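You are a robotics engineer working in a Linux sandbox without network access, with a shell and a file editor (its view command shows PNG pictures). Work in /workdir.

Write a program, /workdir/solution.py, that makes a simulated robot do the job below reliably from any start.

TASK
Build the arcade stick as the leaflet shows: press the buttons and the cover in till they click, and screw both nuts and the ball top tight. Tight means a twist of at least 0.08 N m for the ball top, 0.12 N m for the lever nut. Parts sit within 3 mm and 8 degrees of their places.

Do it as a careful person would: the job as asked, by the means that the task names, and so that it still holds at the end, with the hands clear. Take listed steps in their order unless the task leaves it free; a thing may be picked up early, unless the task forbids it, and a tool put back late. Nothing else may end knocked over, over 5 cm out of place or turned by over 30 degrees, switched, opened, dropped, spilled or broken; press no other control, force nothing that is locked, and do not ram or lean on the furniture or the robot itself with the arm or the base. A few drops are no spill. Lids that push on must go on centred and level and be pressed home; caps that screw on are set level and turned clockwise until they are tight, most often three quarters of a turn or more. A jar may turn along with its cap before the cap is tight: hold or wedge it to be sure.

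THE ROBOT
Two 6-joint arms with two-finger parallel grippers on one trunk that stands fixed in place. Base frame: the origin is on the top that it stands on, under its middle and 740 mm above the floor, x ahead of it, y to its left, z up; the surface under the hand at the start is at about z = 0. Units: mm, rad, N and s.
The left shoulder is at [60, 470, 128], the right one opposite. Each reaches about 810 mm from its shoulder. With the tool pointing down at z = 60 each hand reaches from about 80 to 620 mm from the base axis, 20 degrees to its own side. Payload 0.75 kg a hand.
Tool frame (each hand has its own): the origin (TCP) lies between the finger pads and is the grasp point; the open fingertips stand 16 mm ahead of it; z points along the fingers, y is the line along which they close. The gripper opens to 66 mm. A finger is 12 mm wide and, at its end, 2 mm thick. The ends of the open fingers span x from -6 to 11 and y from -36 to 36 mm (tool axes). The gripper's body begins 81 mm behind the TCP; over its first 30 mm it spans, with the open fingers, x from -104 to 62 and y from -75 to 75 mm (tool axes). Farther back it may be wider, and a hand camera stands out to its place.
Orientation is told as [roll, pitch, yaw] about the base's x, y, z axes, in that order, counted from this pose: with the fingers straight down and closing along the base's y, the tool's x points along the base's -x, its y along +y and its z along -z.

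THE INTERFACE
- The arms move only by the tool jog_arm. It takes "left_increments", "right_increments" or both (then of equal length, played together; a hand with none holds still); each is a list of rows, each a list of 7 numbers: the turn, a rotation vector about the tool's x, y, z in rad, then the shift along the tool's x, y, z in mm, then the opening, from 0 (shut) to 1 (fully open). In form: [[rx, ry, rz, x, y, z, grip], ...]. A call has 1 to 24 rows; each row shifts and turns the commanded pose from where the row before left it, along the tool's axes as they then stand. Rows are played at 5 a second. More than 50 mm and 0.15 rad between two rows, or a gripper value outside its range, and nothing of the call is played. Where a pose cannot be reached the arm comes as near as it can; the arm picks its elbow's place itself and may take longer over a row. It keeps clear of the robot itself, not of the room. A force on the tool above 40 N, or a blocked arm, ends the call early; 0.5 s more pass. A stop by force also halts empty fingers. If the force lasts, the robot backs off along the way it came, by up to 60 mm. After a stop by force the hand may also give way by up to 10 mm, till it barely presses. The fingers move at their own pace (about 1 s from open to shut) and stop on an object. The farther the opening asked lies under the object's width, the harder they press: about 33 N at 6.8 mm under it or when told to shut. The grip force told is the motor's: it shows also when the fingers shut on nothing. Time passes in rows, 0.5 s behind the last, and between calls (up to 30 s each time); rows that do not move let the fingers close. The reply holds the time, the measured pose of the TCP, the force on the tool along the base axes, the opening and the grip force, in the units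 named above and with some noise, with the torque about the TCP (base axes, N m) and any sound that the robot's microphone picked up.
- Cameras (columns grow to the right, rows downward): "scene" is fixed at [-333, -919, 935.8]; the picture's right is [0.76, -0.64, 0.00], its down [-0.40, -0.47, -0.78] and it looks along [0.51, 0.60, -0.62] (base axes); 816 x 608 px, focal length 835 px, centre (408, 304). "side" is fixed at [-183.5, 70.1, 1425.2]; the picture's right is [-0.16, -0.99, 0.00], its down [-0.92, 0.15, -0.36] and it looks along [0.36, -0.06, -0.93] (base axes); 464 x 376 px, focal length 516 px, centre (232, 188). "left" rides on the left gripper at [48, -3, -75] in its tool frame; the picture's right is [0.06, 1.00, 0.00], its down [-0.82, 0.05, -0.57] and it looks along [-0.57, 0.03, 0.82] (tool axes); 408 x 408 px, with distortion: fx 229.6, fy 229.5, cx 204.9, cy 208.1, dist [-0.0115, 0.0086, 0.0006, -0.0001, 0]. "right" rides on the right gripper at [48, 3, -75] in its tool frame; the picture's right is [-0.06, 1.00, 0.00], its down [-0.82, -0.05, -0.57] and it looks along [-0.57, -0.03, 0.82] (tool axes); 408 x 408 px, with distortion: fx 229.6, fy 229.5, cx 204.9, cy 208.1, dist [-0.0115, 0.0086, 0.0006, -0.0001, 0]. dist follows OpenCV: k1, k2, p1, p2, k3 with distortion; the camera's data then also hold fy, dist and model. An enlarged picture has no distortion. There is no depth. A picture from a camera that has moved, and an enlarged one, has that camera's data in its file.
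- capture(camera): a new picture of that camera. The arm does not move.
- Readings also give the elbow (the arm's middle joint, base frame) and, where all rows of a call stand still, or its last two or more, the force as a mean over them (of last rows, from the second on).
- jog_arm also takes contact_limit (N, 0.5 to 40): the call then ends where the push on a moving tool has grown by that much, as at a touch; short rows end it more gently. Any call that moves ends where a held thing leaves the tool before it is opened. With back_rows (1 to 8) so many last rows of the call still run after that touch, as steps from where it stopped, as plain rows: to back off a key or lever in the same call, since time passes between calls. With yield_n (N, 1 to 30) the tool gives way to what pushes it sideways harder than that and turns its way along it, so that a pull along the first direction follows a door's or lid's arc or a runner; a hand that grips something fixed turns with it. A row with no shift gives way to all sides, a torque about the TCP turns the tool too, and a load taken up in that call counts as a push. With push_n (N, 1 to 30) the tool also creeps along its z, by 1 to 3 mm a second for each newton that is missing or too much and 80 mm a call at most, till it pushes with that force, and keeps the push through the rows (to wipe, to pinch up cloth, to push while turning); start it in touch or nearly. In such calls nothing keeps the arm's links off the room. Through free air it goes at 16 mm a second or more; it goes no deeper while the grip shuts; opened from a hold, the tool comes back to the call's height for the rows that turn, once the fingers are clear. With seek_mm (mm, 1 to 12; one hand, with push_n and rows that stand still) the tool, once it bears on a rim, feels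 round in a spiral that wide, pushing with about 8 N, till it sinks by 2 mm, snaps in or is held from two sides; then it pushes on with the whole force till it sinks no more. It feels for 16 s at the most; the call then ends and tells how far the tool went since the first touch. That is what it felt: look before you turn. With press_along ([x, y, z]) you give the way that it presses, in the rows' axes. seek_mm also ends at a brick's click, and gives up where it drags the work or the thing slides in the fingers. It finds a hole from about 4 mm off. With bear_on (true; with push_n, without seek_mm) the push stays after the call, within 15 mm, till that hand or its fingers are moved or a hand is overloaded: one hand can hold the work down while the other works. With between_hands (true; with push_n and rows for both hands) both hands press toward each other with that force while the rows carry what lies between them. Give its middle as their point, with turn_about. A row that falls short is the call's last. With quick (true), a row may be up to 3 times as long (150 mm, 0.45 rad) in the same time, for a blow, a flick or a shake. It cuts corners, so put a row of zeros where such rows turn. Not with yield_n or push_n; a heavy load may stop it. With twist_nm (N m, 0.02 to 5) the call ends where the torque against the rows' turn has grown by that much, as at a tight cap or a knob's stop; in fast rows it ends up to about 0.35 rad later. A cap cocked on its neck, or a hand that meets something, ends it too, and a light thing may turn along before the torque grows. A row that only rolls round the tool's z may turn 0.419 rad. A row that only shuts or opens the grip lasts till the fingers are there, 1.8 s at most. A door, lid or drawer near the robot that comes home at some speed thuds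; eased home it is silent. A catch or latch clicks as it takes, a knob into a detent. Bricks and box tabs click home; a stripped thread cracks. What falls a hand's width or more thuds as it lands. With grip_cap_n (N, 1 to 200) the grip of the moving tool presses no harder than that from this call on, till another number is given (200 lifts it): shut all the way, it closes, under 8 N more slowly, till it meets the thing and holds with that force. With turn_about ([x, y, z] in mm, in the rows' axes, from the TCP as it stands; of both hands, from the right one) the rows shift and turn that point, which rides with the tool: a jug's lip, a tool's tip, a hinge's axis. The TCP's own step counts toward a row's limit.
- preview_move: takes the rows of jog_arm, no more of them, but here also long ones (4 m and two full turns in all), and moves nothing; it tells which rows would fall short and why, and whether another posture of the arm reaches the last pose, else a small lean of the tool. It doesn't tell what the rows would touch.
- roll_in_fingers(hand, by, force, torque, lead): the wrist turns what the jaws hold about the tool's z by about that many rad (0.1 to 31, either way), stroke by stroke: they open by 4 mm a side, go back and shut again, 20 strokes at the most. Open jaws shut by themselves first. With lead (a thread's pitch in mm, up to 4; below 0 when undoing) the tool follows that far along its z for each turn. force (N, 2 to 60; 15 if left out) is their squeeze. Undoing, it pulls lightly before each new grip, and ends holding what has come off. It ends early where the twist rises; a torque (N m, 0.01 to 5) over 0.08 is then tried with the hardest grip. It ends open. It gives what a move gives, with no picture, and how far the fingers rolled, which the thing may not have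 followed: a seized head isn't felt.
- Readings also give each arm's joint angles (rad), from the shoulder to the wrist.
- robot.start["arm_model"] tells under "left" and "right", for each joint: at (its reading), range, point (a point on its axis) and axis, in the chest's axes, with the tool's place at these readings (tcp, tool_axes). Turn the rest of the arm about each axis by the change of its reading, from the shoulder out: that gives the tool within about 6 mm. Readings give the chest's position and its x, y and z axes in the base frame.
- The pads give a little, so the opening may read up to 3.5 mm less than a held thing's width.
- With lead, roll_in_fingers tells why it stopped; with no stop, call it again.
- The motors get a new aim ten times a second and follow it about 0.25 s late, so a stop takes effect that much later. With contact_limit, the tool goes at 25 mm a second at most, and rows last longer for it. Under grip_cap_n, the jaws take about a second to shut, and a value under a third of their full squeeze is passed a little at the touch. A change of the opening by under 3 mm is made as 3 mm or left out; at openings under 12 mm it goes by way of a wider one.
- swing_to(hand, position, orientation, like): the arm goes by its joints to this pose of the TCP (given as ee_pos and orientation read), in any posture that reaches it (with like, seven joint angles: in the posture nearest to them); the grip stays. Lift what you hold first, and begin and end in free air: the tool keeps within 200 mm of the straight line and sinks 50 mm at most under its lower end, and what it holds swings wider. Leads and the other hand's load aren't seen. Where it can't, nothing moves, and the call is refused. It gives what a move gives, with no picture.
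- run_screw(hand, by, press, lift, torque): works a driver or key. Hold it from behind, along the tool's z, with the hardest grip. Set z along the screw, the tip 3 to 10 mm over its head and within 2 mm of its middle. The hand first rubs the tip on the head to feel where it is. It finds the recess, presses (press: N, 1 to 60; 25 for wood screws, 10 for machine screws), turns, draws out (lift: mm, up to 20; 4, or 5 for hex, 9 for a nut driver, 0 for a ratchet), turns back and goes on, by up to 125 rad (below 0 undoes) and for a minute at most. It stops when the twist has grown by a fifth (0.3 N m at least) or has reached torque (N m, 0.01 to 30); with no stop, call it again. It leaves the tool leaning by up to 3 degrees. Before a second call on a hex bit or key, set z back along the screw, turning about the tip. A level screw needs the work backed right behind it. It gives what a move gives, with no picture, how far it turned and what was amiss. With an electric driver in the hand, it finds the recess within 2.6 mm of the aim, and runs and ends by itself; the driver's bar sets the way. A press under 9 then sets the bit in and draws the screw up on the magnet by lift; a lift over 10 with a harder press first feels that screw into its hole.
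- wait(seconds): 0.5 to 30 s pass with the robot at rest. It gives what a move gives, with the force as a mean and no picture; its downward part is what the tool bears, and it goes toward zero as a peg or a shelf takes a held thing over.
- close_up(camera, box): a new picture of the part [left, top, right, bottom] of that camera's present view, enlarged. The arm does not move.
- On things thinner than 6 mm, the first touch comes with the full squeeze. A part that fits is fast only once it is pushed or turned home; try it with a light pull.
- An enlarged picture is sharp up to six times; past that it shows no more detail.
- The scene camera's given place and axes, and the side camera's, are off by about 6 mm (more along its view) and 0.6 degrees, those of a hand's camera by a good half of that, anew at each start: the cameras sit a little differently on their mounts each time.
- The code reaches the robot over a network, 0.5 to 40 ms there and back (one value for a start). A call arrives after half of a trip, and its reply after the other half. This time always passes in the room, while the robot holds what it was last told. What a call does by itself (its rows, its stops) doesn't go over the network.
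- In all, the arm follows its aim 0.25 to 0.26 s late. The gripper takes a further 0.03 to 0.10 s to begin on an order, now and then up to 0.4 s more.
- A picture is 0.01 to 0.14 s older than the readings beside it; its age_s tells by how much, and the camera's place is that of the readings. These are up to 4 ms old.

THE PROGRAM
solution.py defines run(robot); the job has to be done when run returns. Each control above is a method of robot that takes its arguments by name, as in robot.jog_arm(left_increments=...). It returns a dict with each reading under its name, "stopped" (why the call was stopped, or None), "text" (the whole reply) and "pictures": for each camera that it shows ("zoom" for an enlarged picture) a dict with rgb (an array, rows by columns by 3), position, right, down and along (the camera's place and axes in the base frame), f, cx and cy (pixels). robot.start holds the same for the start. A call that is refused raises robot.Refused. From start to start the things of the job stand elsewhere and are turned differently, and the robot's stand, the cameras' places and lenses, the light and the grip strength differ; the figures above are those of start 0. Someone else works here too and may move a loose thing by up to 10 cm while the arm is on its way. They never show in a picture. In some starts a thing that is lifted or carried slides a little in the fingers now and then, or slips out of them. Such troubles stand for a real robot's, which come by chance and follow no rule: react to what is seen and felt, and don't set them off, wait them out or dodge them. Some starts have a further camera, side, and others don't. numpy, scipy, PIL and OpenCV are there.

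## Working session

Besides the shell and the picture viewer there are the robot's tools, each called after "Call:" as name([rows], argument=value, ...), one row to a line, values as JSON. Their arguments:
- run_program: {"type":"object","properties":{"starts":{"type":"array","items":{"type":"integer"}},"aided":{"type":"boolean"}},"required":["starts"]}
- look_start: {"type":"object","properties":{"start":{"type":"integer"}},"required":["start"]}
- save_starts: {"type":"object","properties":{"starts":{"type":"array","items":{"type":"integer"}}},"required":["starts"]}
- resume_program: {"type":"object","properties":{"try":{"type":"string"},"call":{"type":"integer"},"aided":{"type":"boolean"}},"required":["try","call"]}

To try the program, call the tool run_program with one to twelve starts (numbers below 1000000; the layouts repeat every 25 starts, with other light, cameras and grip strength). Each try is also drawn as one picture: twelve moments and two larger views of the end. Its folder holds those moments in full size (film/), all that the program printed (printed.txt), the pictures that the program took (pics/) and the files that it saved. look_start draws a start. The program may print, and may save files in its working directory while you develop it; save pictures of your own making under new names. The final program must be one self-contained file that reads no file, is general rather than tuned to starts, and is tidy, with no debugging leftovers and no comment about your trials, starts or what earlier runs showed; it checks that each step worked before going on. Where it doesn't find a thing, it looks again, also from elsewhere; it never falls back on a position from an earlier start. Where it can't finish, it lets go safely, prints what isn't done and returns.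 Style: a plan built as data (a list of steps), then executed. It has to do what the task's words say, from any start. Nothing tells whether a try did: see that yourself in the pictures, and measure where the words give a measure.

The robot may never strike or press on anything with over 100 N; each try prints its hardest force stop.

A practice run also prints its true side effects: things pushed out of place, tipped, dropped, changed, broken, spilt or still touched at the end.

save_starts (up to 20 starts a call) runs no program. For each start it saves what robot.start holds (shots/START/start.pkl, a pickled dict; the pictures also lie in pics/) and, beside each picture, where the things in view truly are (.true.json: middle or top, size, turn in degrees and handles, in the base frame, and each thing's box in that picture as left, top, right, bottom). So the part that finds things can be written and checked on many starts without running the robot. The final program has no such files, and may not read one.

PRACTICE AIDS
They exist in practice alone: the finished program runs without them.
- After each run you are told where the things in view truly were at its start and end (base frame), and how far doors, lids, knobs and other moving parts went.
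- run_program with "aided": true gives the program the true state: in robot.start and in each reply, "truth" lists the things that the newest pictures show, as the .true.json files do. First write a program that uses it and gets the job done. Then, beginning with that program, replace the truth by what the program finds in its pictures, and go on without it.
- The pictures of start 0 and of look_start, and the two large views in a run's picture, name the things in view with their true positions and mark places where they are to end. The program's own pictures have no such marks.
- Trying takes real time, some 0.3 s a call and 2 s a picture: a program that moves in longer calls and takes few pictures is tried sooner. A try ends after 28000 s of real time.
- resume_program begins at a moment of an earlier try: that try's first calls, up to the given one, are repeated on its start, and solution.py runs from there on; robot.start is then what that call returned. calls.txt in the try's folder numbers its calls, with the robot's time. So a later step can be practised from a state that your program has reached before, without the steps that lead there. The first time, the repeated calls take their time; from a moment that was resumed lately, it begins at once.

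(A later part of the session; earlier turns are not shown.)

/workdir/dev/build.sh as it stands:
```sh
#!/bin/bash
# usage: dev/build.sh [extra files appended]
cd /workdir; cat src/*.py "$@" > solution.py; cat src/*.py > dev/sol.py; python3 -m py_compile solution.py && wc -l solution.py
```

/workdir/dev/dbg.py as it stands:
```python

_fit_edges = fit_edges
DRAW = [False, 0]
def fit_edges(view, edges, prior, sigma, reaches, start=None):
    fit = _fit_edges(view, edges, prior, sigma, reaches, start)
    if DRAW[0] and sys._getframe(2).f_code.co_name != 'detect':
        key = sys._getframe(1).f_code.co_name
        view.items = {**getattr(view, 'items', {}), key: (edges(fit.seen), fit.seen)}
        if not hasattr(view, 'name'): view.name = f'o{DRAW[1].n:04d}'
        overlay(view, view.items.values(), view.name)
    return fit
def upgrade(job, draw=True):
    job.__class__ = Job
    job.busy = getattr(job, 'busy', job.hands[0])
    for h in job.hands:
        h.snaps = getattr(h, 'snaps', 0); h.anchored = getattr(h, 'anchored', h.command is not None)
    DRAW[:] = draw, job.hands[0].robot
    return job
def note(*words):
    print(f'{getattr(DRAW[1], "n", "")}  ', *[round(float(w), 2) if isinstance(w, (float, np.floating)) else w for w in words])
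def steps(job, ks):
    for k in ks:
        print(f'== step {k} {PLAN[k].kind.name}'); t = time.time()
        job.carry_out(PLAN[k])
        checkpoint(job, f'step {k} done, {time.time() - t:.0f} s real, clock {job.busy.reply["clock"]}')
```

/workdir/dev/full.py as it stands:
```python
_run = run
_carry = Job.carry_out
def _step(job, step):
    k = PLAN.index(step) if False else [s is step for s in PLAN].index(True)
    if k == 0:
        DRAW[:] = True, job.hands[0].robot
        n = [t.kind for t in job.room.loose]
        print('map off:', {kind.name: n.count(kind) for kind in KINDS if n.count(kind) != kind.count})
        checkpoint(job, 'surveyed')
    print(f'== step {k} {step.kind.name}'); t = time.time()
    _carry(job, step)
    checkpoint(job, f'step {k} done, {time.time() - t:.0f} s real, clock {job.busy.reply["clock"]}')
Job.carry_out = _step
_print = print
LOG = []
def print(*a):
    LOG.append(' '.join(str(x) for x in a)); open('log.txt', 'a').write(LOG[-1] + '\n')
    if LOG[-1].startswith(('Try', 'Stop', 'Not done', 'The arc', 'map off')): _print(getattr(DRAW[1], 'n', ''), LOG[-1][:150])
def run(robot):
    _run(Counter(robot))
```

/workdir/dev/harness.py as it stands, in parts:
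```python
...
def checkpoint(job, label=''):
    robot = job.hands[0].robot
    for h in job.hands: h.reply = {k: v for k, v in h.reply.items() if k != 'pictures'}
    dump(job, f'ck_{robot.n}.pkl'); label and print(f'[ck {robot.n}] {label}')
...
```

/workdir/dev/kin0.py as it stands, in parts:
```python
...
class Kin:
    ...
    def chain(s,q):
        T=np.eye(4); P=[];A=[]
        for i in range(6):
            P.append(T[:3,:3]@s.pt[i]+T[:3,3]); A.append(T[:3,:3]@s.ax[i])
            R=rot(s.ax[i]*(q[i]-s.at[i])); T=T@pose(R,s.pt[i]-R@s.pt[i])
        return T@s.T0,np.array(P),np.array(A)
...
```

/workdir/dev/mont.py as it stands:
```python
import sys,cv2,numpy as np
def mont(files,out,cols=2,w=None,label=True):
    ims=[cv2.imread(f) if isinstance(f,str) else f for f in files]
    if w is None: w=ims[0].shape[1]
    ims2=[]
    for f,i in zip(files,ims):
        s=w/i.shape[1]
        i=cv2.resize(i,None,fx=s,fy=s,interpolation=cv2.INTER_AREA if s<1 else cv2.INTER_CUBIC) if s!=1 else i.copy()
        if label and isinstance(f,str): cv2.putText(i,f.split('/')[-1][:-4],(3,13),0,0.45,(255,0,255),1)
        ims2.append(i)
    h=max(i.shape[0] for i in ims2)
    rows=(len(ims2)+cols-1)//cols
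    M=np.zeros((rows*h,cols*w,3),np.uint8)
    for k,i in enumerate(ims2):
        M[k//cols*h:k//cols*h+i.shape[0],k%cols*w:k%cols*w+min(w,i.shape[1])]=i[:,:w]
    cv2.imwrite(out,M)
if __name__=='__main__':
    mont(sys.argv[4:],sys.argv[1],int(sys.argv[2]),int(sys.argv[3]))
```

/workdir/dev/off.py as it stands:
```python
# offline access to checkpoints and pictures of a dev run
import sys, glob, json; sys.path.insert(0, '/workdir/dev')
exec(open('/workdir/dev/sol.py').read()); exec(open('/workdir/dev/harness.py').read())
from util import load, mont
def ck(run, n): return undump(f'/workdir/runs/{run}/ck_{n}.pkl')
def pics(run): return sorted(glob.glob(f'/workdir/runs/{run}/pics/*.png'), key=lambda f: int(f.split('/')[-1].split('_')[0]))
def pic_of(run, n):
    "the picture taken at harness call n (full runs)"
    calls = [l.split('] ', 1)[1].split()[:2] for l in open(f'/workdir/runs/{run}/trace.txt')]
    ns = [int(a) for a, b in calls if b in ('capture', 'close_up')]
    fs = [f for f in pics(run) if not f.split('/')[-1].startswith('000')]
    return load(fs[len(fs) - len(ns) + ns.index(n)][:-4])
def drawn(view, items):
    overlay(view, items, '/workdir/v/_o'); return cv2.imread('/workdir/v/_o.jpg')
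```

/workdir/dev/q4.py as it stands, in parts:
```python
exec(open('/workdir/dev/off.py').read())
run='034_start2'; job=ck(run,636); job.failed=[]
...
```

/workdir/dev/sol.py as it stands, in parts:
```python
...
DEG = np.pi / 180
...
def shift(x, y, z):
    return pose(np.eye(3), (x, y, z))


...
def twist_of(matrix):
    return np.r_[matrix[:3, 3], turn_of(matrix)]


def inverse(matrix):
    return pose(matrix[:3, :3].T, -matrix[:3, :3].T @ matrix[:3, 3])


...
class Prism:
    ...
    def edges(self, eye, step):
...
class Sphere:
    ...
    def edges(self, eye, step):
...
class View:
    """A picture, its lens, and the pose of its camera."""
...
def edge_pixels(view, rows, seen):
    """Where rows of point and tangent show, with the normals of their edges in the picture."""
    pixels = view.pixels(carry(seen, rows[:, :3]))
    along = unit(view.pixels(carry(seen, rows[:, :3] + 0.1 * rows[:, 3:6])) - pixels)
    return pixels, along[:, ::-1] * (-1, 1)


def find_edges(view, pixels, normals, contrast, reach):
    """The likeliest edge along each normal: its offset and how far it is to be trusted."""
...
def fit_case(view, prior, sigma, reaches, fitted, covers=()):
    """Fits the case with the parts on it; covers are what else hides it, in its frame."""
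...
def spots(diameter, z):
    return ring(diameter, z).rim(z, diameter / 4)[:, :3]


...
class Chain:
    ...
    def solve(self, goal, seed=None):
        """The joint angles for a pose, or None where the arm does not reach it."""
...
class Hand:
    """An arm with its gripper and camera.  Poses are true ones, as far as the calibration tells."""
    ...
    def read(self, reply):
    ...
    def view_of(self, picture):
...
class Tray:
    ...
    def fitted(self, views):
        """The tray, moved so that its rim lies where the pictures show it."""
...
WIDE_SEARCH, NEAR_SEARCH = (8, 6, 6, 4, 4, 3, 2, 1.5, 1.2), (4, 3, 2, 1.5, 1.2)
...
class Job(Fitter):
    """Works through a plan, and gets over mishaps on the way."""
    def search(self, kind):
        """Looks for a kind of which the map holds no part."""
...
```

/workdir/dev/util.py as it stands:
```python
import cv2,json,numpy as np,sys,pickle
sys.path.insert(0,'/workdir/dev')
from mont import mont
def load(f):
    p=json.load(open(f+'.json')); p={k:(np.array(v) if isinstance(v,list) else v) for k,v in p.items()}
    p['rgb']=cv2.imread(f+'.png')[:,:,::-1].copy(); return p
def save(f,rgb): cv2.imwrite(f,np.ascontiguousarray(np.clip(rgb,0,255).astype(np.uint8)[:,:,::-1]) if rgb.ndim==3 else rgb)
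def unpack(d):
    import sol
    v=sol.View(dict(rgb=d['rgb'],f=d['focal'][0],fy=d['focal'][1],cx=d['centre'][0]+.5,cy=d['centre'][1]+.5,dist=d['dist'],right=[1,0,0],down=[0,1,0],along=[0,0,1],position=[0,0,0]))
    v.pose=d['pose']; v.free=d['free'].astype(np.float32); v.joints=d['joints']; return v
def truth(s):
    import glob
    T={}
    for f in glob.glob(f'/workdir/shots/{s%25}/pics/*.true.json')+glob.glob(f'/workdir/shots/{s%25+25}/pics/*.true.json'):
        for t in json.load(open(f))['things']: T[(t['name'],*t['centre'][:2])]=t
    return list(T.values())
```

View /workdir/v/m.jpg

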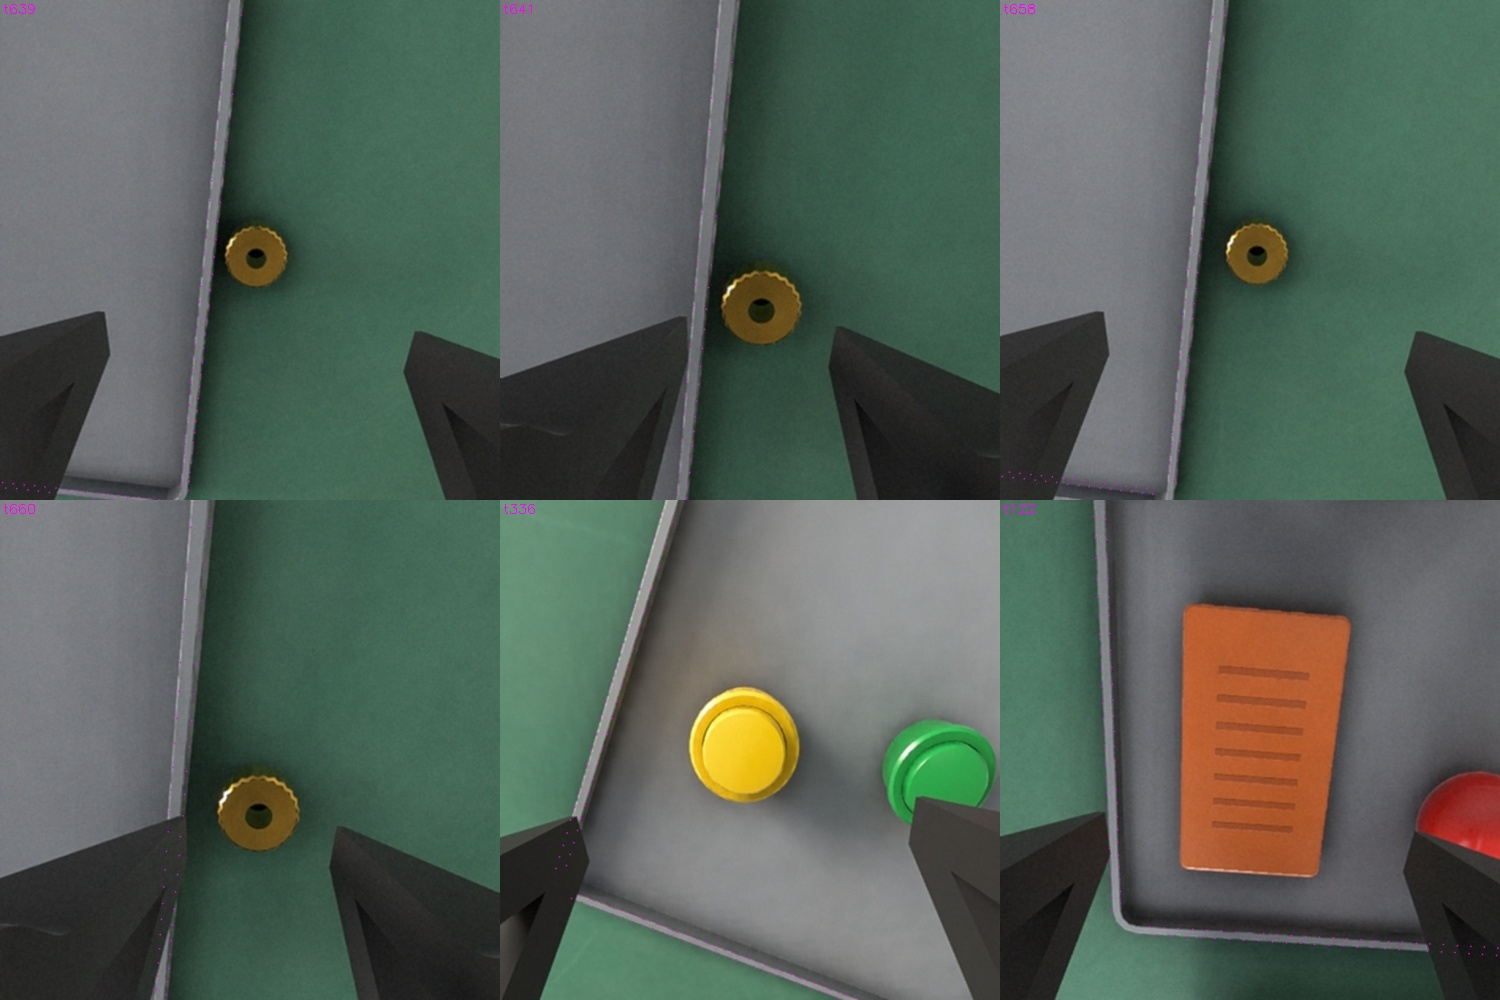

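```bash
cd /workdir; cat >> dev/full.py <<'E'
_recover = Job.recover
def _rec(job, *a):
    checkpoint(job, 'trouble'); _recover(job, *a)
Job.recover = _rec
E
dev/build.sh dev/harness.py dev/dbg.py dev/full.py
```

```text
1996 solution.py
```

Call:
run_program(starts=[60,65])

```text
start 60: the program ran to its end; ended at 1108 s after 718 calls; force stops 0; side effects: none; picture: runs/035_start60/film.png
truly, at the start (base frame, mm): arcade stick case middle [260.0, 29.0, 29.0], turned -86.0 degrees; lever unit middle [245.0, 409.0, 39.0], turned -98.0 degrees; shaft sleeve middle [435.0, 378.0, 20.0], turned 132.0 degrees; dust disc middle [492.0, 421.0, 5.0], turned -177.0 degrees; encoder board middle [322.0, 538.0, 7.0], turned 59.0 degrees; large push button middle [284.0, -260.0, 17.0], turned -90.0 degrees; large push button middle [404.0, -328.0, 17.0], turned -54.0 degrees; large push button middle [178.0, -421.0, 13.0], turned -168.0 degrees; large push button middle [278.0, -415.0, 13.0], turned 3.0 degrees; large push button middle [427.0, -29.0, 13.0], turned -80.0 degrees; large push button middle [346.0, -260.0, 17.0], turned -90.0 degrees; large push button middle [432.0, -245.0, 17.0], turned 99.0 degrees; large push button middle [415.0, -108.0, 13.0], turned -116.0 degrees; small push button middle [166.0, -272.0, 13.0], turned 135.0 degrees; small push button middle [284.0, -198.0, 17.0], turned -90.0 degrees; small push button middle [504.0, -195.0, 13.0], turned 3.0 degrees
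truly, at the end (base frame, mm): arcade stick case middle [260.0, 29.0, 29.0], turned -86.0 degrees; lever unit middle [227.0, 119.0, 58.0], turned 94.0 degrees; shaft sleeve middle [435.0, 378.0, 20.0], turned 132.0 degrees; dust disc middle [492.0, 421.0, 5.0], turned -177.0 degrees; encoder board middle [315.0, 116.0, 34.0], turned 94.0 degrees; large push button middle [243.0, 34.0, 46.0], turned 19.0 degrees; large push button middle [202.0, 31.0, 46.0], turned 56.0 degrees; large push button middle [217.0, -9.0, 46.0], turned 32.0 degrees; large push button middle [258.0, -6.0, 46.0], turned -99.0 degrees; large push button middle [220.0, -50.0, 46.0], turned 2.0 degrees; large push button middle [261.0, -47.0, 46.0], turned 154.0 degrees; large push button middle [216.0, -91.0, 46.0], turned -34.0 degrees; large push button middle [256.0, -88.0, 46.0], turned 131.0 degrees; small push button middle [327.0, -42.0, 46.0], turned 108.0 degrees; small push button middle [324.0, -1.0, 46.0], turned -162.0 degrees; small push button middle [330.0, -83.0, 46.0], turned 66.0 degrees
83 map off: {}
613 Trying again: the case is not where it was
631 Trying again: the case is not where it was
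641 Trying again: the case is not where it was
662 Trying again: the case is not where it was
674 Trying again: the case is not where it was
687 Trying again: the case is not where it was
700 Trying again: the case is not where it was
710 Trying again: the case is not where it was
717 Stopped: the nut could not be fitted
718 Not done: nut, nut, sleeve, dust disc, ball top

start 65: the program ran to its end; ended at 1380 s after 827 calls; force stops 0; side effects: none; picture: runs/035_start65/film.png
truly, at the start (base frame, mm): arcade stick case middle [276.0, -25.0, 29.0], turned -92.0 degrees; lever unit middle [208.0, 341.0, 39.0], turned 102.0 degrees; shaft sleeve middle [411.0, 33.0, 16.0], turned -91.0 degrees; dust disc middle [576.0, 255.0, 5.0], turned 58.0 degrees; encoder board middle [275.0, 249.0, 11.0], turned -90.0 degrees; large push button middle [284.0, -310.0, 17.0], turned -90.0 degrees; large push button middle [212.0, -235.0, 17.0], turned -121.0 degrees; large push button middle [465.0, -452.0, 13.0], turned 162.0 degrees; large push button middle [420.0, -65.0, 13.0], turned 11.0 degrees; large push button middle [224.0, -479.0, 13.0], turned -89.0 degrees; large push button middle [346.0, -310.0, 17.0], turned -90.0 degrees; large push button middle [333.0, -384.0, 17.0], turned 80.0 degrees; large push button middle [131.0, -71.0, 13.0], turned 1.0 degrees; small push button middle [281.0, -491.0, 13.0], turned -37.0 degrees; small push button middle [284.0, -248.0, 17.0], turned -90.0 degrees; small push button middle [534.0, -308.0, 13.0], turned 89.0 degrees
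truly, at the end (base frame, mm): arcade stick case middle [275.0, -19.0, 29.0], turned -92.0 degrees; lever unit middle [251.0, 75.0, 58.0], turned -92.0 degrees; shaft sleeve middle [252.0, 75.0, 68.0], turned -136.0 degrees; dust disc middle [252.0, 75.0, 57.0], turned 56.0 degrees; encoder board middle [339.0, 61.0, 34.0], turned -92.0 degrees; large push button middle [258.0, -12.0, 46.0], turned -3.0 degrees; large push button middle [217.0, -10.0, 46.0], turned -18.0 degrees; large push button middle [268.0, -53.0, 46.0], turned 115.0 degrees; large push button middle [227.0, -52.0, 46.0], turned 40.0 degrees; large push button middle [226.0, -93.0, 46.0], turned 133.0 degrees; large push button middle [267.0, -94.0, 46.0], turned 164.0 degrees; large push button middle [258.0, -135.0, 46.0], turned -86.0 degrees; large push button middle [217.0, -133.0, 46.0], turned -62.0 degrees; small push button middle [335.0, -56.0, 46.0], turned -62.0 degrees; small push button middle [334.0, -97.0, 46.0], turned -167.0 degrees; small push button middle [332.0, -138.0, 46.0], turned 118.0 degrees
83 map off: {}
266 Trying again: the red button has moved
271 Trying again: the red button is no longer where it was
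827 The arcade stick is built.
```

```bash
cd /workdir; awk '/== step 14/,0' runs/035_start60/log.txt | cut -c1-130 | head -70; echo; awk '/== step 5/,/== step 6/' runs/035_start65/log.txt | cut -c1-130 | head -24; cd runs/035_start60; ls o06[0-4]*
```

```text
== step 14 nut
595   grasp left [356.08 273.48   4.  ] 0.98 32 0.0 True
597     raw [-0.52  0.09  0.42] 129 266
597   found [355.97 271.61   4.1 ] [356.08 273.48   4.  ] 0.93
599     raw [ 0.83 -0.54 -3.04] 155 266
601   width 18.6 [-0.2   0.59 -0.55] [0.7, 1.2, 9.8]
602     tipped  [ 2.87 -0.78 -0.41] [-0.4  -0.35  0.  ] 130 167
602     in hand [-2.8   0.74  0.38] [-0. -0. -0.] 134 167 w 18.6
602   held [ 0.19  0.27 20.15]
606     tipped  [ 0.72 -0.2  -0.71] [-0.25 -2.16  0.  ] 134 168
606     in hand [-0.35  0.03  0.49] [-0.   -0.01 -0.  ] 127 168 w 18.6
606   held [ 0.06  0.26 20.22]
607     case [ 1.71 -2.17 -0.87] [ 0.02 -0.02 -0.15] 180 394
609     case [ 0.27 -0.3  -0.46] [-0.1   0.03 -0.28] 123 258
609   off [-0.8  -1.52  2.29]
611     case [-0.45  0.19 -0.66] [-0.07  0.11 -0.01] 125 268
611   off [-1.19 -2.44  3.8 ]
613     case [ 0.07 -0.18 -0.45] [-0.07  0.09 -0.01] 106 252
Trying again: the case is not where it was
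[ck 613] trouble
622     tipped  [ 0.45 -0.16 -0.6 ] [-0.57 -1.08 -0.  ] 126 168
622     in hand [-0.26  0.06  0.54] [-0.   -0.01  0.  ] 123 167 w 18.6
622   held [ 0.03  0.29 20.3 ]
623     case [ 0.35  0.35 -0.59] [-0.03 -0.04  0.18] 197 410
625     case [ 0.03  0.49 -0.56] [ 0.19 -0.05 -0.15] 121 258
625   off [-0.78  0.03  2.18]
627     case [-0.15 -0.25  0.37] [ 0.15 -0.04 -0.07] 124 264
627   off [ 0.43 -2.49  4.59]
629     case [-0.09  0.1   0.08] [ 0.18 -0.02  0.02] 124 262
629   off [-0.59 -2.16  3.07]
631     case [-0.1  -5.76 -0.18] [ 0.01  0.01 -0.02] 105 236
Trying again: the case is not where it was
[ck 631] trouble
640     tipped  [ 0.29 -0.14 -0.51] [-0.54 -0.66 -0.  ] 126 168
640     in hand [-0.2   0.02  0.51] [-0.   -0.01  0.  ] 119 169 w 18.6
640   held [ 0.03  0.28 20.4 ]
641     case [ 0.28 -0.11 -0.4 ] [-0.06 -0.01  0.32] 157 375
Trying again: the case is not where it was
[ck 641] trouble
649     tipped  [ 0.59 -0.19 -0.74] [-0.48 -2.26  0.03] 126 166
649     in hand [-0.16  0.03  0.4 ] [-0.   -0.01 -0.  ] 116 168 w 18.6
649   held [ 0.04  0.28 20.47]
650     case [ 0.12 -0.34 -0.35] [ 0.01 -0.07  0.24] 189 414
652     case [-0.34  0.15 -0.3 ] [ 0.15 -0.09 -0.18] 121 243
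652   off [-0.16 -2.53  0.46]
654     case [ 0.36 -0.67  0.23] [-0.09  0.07 -0.12] 108 236
654   off [-0.01 -0.01 -0.81]
655   touch [0.13 0.94 3.32] [-3.3, 6.5, 14.5]
656   turned [0.26 1.42 2.01] [-7.1, 12.2, 5.5]
657   pulled [-0.22  0.19  0.36] [-1.3, 0.4, -14.0]
662     case [-1.59 -0.06 -0.63] [-0.1  -0.09  0.63] 267 610
Trying again: the case is not where it was
[ck 662] trouble
671     case [-1.12  0.82 -1.17] [-0.02  0.02  0.98] 221 465
672   seated [-0.67  0.17  5.24 -0.03 -0.01 -0.  ] 168 267 True
674     case [ 0.58 -0.12 -1.01] [-0.11  0.08 -0.11] 151 359
Trying again: the case is not where it was
[ck 674] trouble
684     case [ 0.14  0.24 -1.25] [0.01 0.03 0.07] 206 445
685   seated [-0.41  0.21  4.6  -0.03 -0.02  0.  ] 167 267 True
687     case [ 0.4  -0.22 -1.08] [-0.11  0.12 -0.18] 158 363
Trying again: the case is not where it was
[ck 687] trouble
697     case [ 0.15 -0.33 -1.15] [ 0.02  0.07 -0.03] 215 467
698   seated [-0.44  0.15  5.29 -0.04 -0.02  0.  ] 165 267 True
700     case [ 0.54  0.27 -1.06] [-0.14  0.13 -0.03] 159 362
Trying again: the case is not where it was
[ck 700] trouble
710     case [-0.09  0.31 -1.38] [0.   0.08 0.01] 201 468
Trying again: the case is not where it was

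== step 5 red button
262   grasp right [ 289.85 -310.48    4.  ] 0.61 45.7 0.0 True
264     raw [ 0.05  0.02 -2.37] 391 703
264   found [ 290.09 -310.37    3.01] [ 289.85 -310.48    4.  ] 0.83
266     raw [ 0.32 -0.03  0.16] 0 708
Trying again: the red button has moved
[ck 266] trouble
267   grasp right [ 290.44 -310.38    3.1 ] 0.63 45.7 0.0 True
Trying again: the red button is no longer where it was
[ck 271] trouble
272   grasp right [ 227.05 -288.95    4.  ] 0.85 45.7 0.0 True
274     raw [-0.    0.01 -1.96] 389 706
274   found [ 227.2  -288.62    3.17] [ 227.05 -288.95    4.  ] 0.8
276     raw [ 0.46  0.53 -0.74] 429 706
281   width 32.1 [-0.56 -0.38  0.45] [2.3, 1.8, -1.5]
282     tipped  [-0.27 -0.36  0.09] [-0.02 -0.23  0.  ] 417 588
282     in hand [ 0.46  0.13 -0.03] [ 0.01 -0.01  0.  ] 403 588 w 32.1
282   held [ 3.19 -0.13 29.5 ]
286     tipped  [-0.4  -0.34  0.84] [-0.18  0.65 -0.  ] 392 588
286     in hand [ 0.29  0.02 -0.77] [-0.02  0.05 -0.  ] 380 586 w 32.1
286   held [ 3.21 -0.13 29.21]
287     case [-0.76 -0.43 -0.37] [ 0.08 -0.05  0.01] 290 450
289     case [ 0.16 -0.05 -0.37] [ 0.16 -0.01  0.06] 207 356
289   off [1.12 0.76 3.08]
o0602.jpg
o0606.jpg
o0607.jpg
o0609.jpg
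o0611.jpg
o0613.jpg
o0616.jpg
o0618.jpg
o0620.jpg
o0622.jpg
o0623.jpg
o0625.jpg
o0627.jpg
o0629.jpg
o0631.jpg
o0634.jpg
o0636.jpg
o0638.jpg
o0640.jpg
o0641.jpg
o0643.jpg
o0645.jpg
o0647.jpg
o0649.jpg
```

View /workdir/runs/035_start65/film.png

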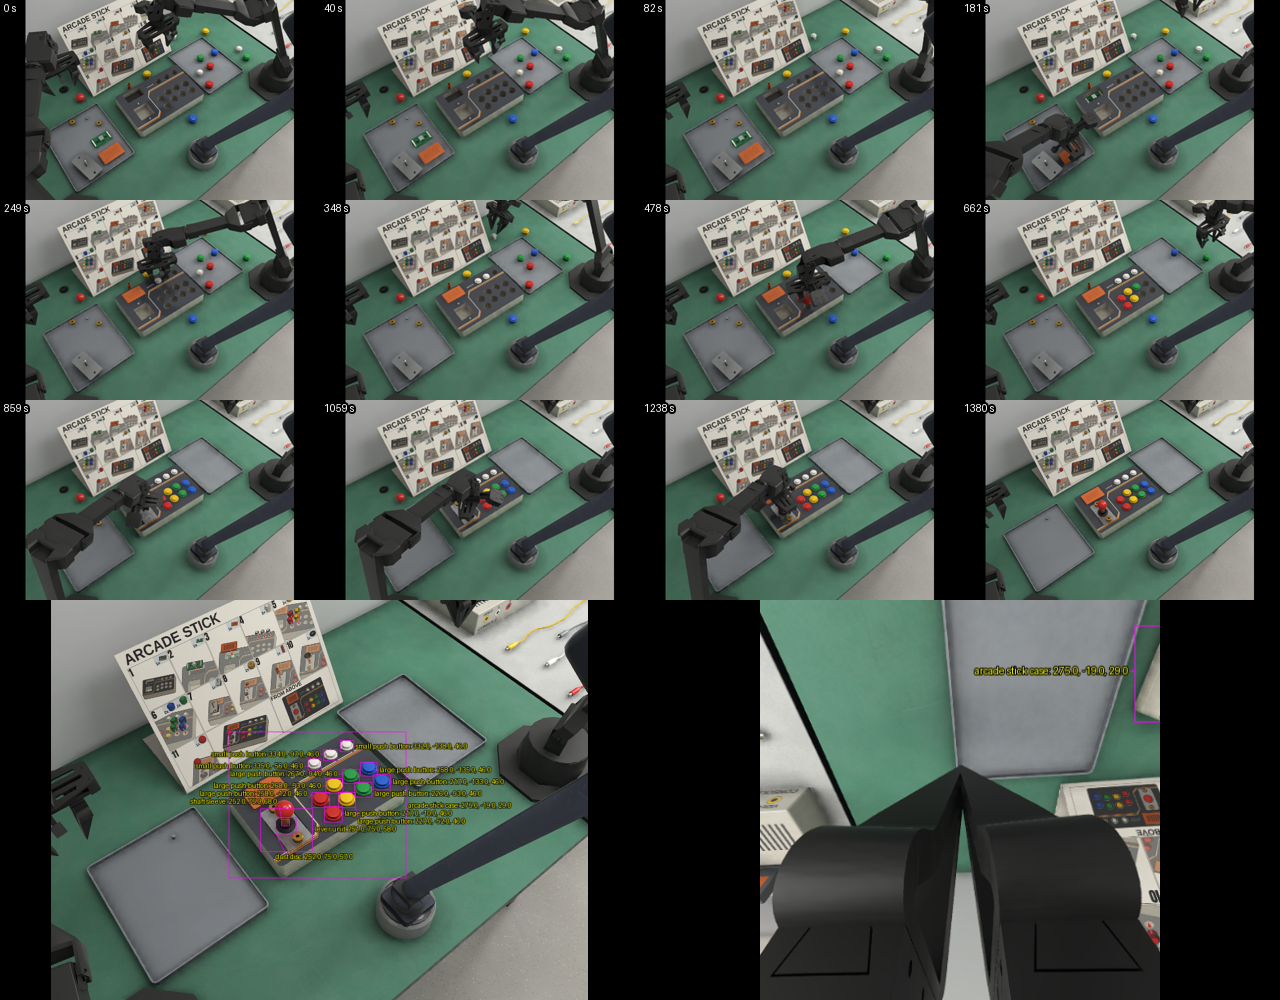

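```bash
cd /workdir; awk '/== step 13/,/== step 14/' runs/035_start60/log.txt | cut -c1-130 | tail -22; cd runs/035_start60; python3 ../../dev/mont.py ../../v/m.jpg 3 640 o0595.jpg o0607.jpg o0611.jpg o0662.jpg o0672.jpg o0674.jpg
```

```text
575     tipped  [-0.13 -0.15  0.03] [-0.33  0.29 -0.03] 117 151
575     in hand [0.   0.   0.07] [-0.02  0.02  0.  ] 104 150 w 8.0
575   held [ 2.02 -0.07 56.51]
576     case [-1.09  2.04 -0.58] [ 0.03  0.   -0.29] 203 357
578     case [ 0.43 -0.2  -1.5 ] [0.06 0.01 0.37] 163 291
578   off [0.01 0.6  1.86]
580     case [-0.31 -0.2  -1.03] [0.06 0.04 0.08] 167 300
580   off [ 0.76 -1.    1.68]
582     case [-0.12 -0.01 -1.11] [ 0.09  0.05 -0.09] 165 297
582   off [ 0.69 -1.26  2.24]
584     case [ 0.06 -0.07 -1.34] [0.1  0.06 0.34] 170 312
584   off [ 1.28 -0.09  3.21]
586     case [ 0.45 -0.25 -1.39] [ 0.13  0.07 -0.2 ] 163 300
586   off [-0.53  1.16  1.97]
587   down 20.4 [-0.64 -0.18 18.86] [0.7, -0.9, 0.0]
588   down 13.6 [-0.62  0.04 12.27] [-0.7, -0.4, 0.6]
589   down 6.8 [-0.35 -0.66  4.68] [0.0, 0.4, 1.0]
590   down 0.0 [-0.49  0.17  0.58] [-0.7, -1.5, 11.9]
594     case [-0.22  0.4  -1.08] [ 0.06 -0.06 -0.15] 308 640
595   seated [ 0.3  -0.51 -0.08  0.04  0.04  0.16] 221 305 True
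[ck 595] step 13 done, 63 s real, clock 886.3
== step 14 nut
```

View /workdir/v/m.jpg

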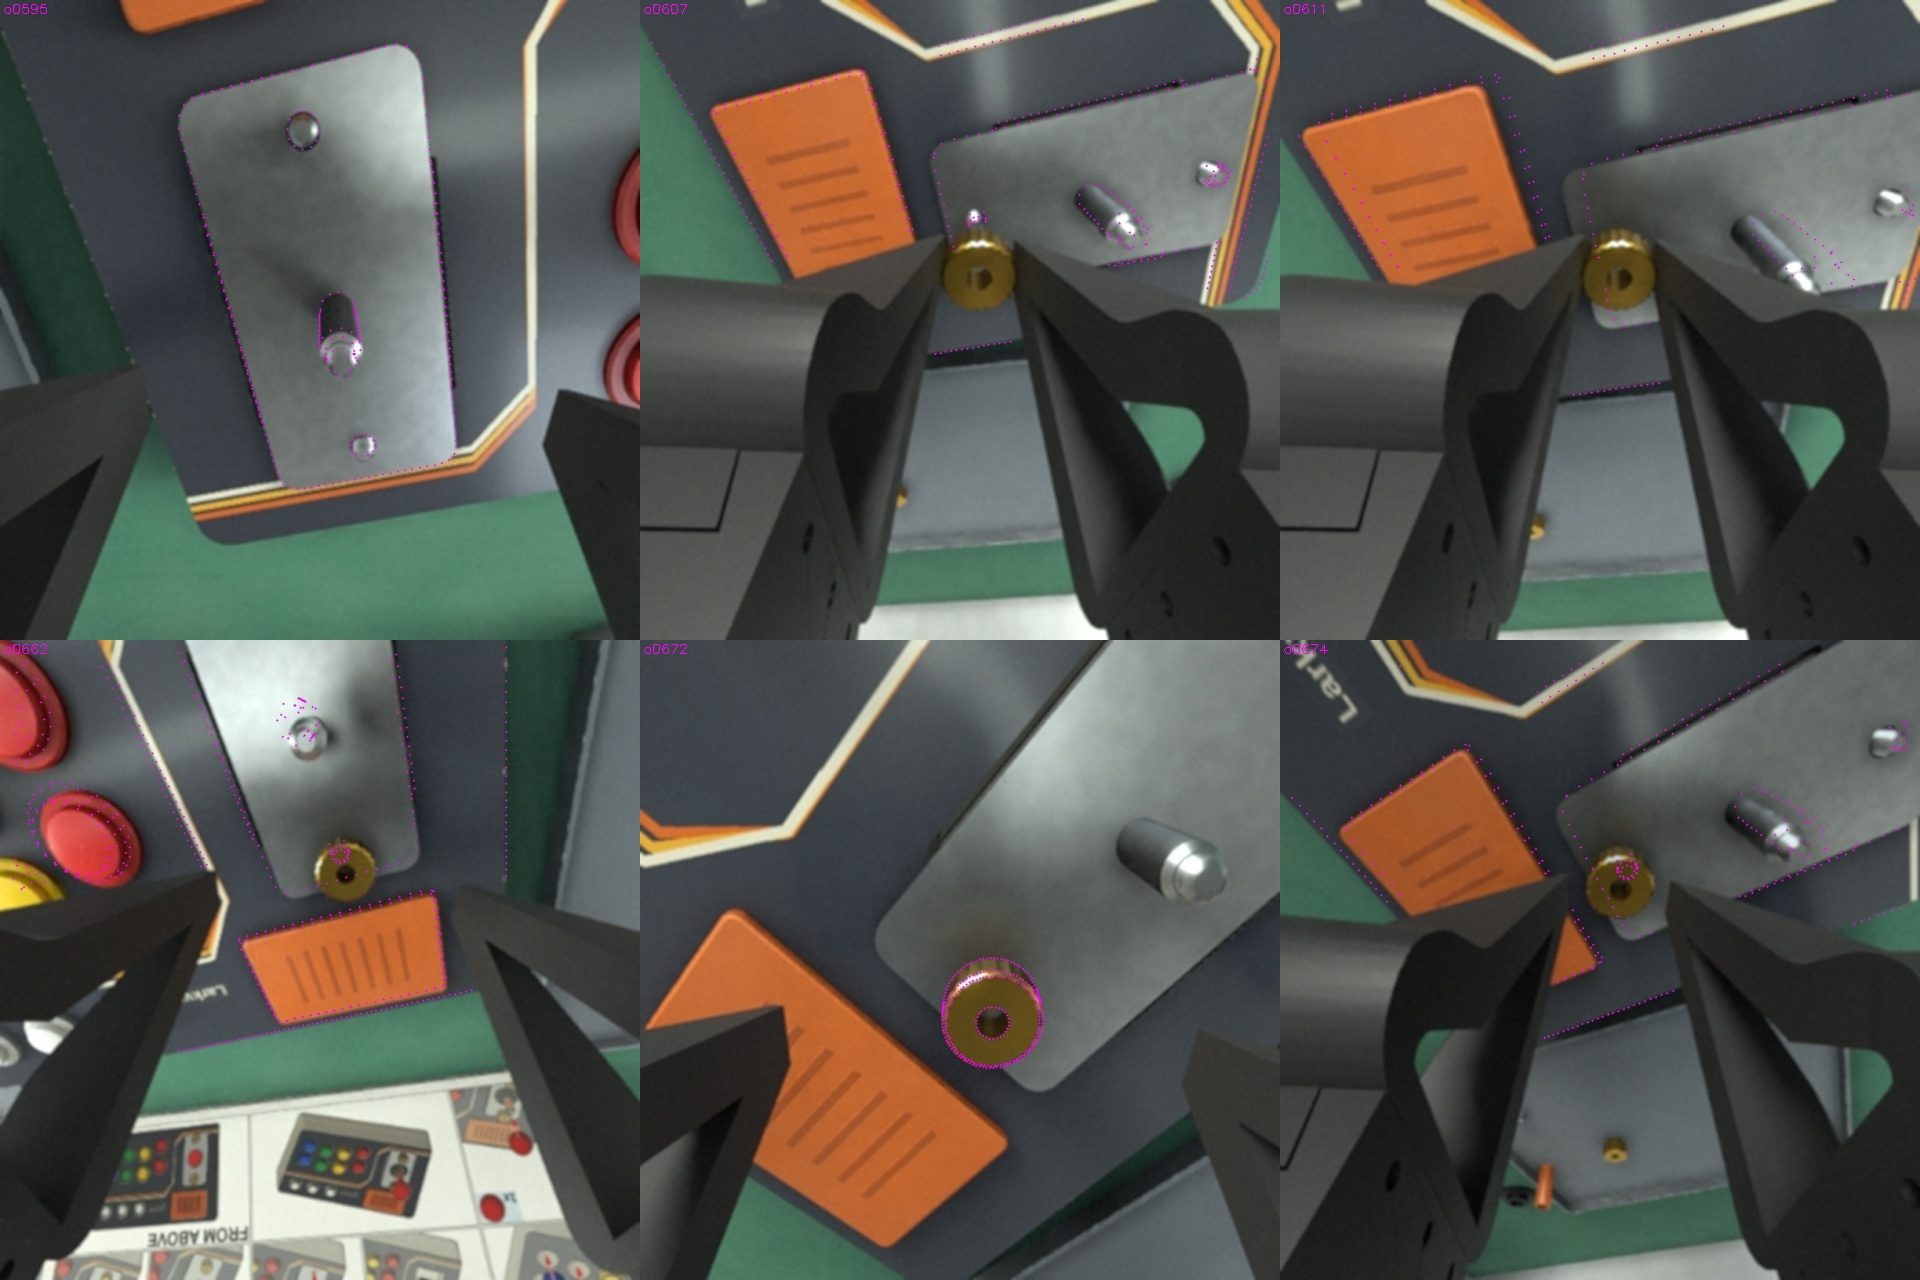

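```bash
cd /workdir; cat >> dev/off.py <<'E'
def vw(job, run, n, side, width=None):
    h=job.hands[side]; p=pic_of(run,n); h.joints=h.chain.solve(View(p).told@inverse(h.told_mount),h.joints)
    if width is None:
        import re
        for l in open(f'/workdir/runs/{run}/trace.txt'):
            w=l.split('] ',1)[1].split()
            if int(w[0])>n: break
            if w[2]==h.side: width=float(re.search(r' w=([\d.]+)',l)[1])
    h.width=width; return h.view_of(p)
def judged(view, rows, seen, reach=1.2, s=2):
    im = cv2.resize(view.rgb[:, :, ::-1], None, fx=s, fy=s, interpolation=cv2.INTER_CUBIC)
    px,nr=edge_pixels(view,rows,seen); off,tr=find_edges(view,px,nr,rows[:,6:],reach)
    for p,o,t in zip((px+.5)*s-.5,off,tr):
        cv2.circle(im,(int(p[0]+.5),int(p[1]+.5)),2,(0,255,0) if t>.15 and abs(o)<reach/2 else (0,0,255) if t>.15 else (255,128,0),-1)
    return im
E
cat > dev/q6.py <<'E'
exec(open('/workdir/dev/off.py').read())
run='035_start60'; ims=[]
last=[]
_fe=fit_edges
def fit_edges(view,edges,*a):
    f=_fe(view,edges,*a); f.rows=edges(f.seen); return f
for c,n in ((595,594),(613,607),(613,611),(662,662),(674,671),(674,674)):
    job=ck(run,c); h=job.hands[0]; v=vw(job,run,n,0); room=job.room
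    if n==594: room.fitted.pop()
    covers = [(inverse(room.case) @ h.pose @ h.held.pose, h.held.kind.form.solids)] if h.held else []
    into=inverse(v.pose)@room.case
    for sg in ((4, 4, 2, 0.2 * DEG, 0.2 * DEG, 1 * DEG),(4,4,4,2*DEG,2*DEG,2*DEG)):
        f=max((fit_case(v,s,sg,WIDE_SEARCH,room.fitted,covers) for s in [into]+[into@shift(*p) for p in spots(6,0)[::2]]),key=lambda f:f.share)
        print(n,f.share,twist_of(inverse(into)@f.seen)/[1,1,1,DEG,DEG,DEG])
        if sg[2]==2: ims.append(judged(v,f.rows,f.seen)[:560])
print(h.errors/Hand.ERROR_SPREAD, v.focal, v.centre, v.dist)
mont(ims,'v/m.jpg',2)
E
python3 dev/q6.py
```

```text
594 0.4741506646971935 [-0.   -0.03 -0.87  0.07 -0.06 -0.05]
594 0.48444444444444446 [-0.16  0.04 -0.37  0.31 -0.37  0.08]
607 0.4746192893401015 [ 0.18  0.18 -0.92 -0.04  0.02  0.29]
607 0.5077319587628866 [ 0.18 -1.19 -0.91  0.94  0.19  0.1 ]
611 0.496 [ 0.04  0.51  0.25  0.05 -0.04 -0.01]
611 0.5381679389312977 [-0.02  0.21 -0.38  0.83 -0.03 -0.03]
662 0.4259567387687188 [-1.59 -0.1  -0.78 -0.16 -0.04  0.63]
662 0.4425956738768719 [-1.49 -0.11  0.82  0.82 -0.58  0.44]
671 0.4809322033898305 [-0.01  0.05 -1.24  0.02  0.03  0.01]
671 0.4676724137931034 [ 0.24 -0.99  0.22  1.2  -0.34 -0.51]
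674 0.4319526627218935 [ 0.58 -0.22 -0.9  -0.07  0.04 -0.14]
674 0.46418338108882523 [ 0.64  0.01 -0.06  0.68 -0.37 -0.19]
[ 2.32  0.13 -0.28 -2.28  0.65  0.3  -0.34 -0.05 -0.1   0.68 -0.11 -0.02 -0.95  0.92  0.51  0.17 -0.99  0.03  0.32] [229.6 229.5] [204.4 207.6] [-0.01  0.01  0.   -0.    0.  ]
```

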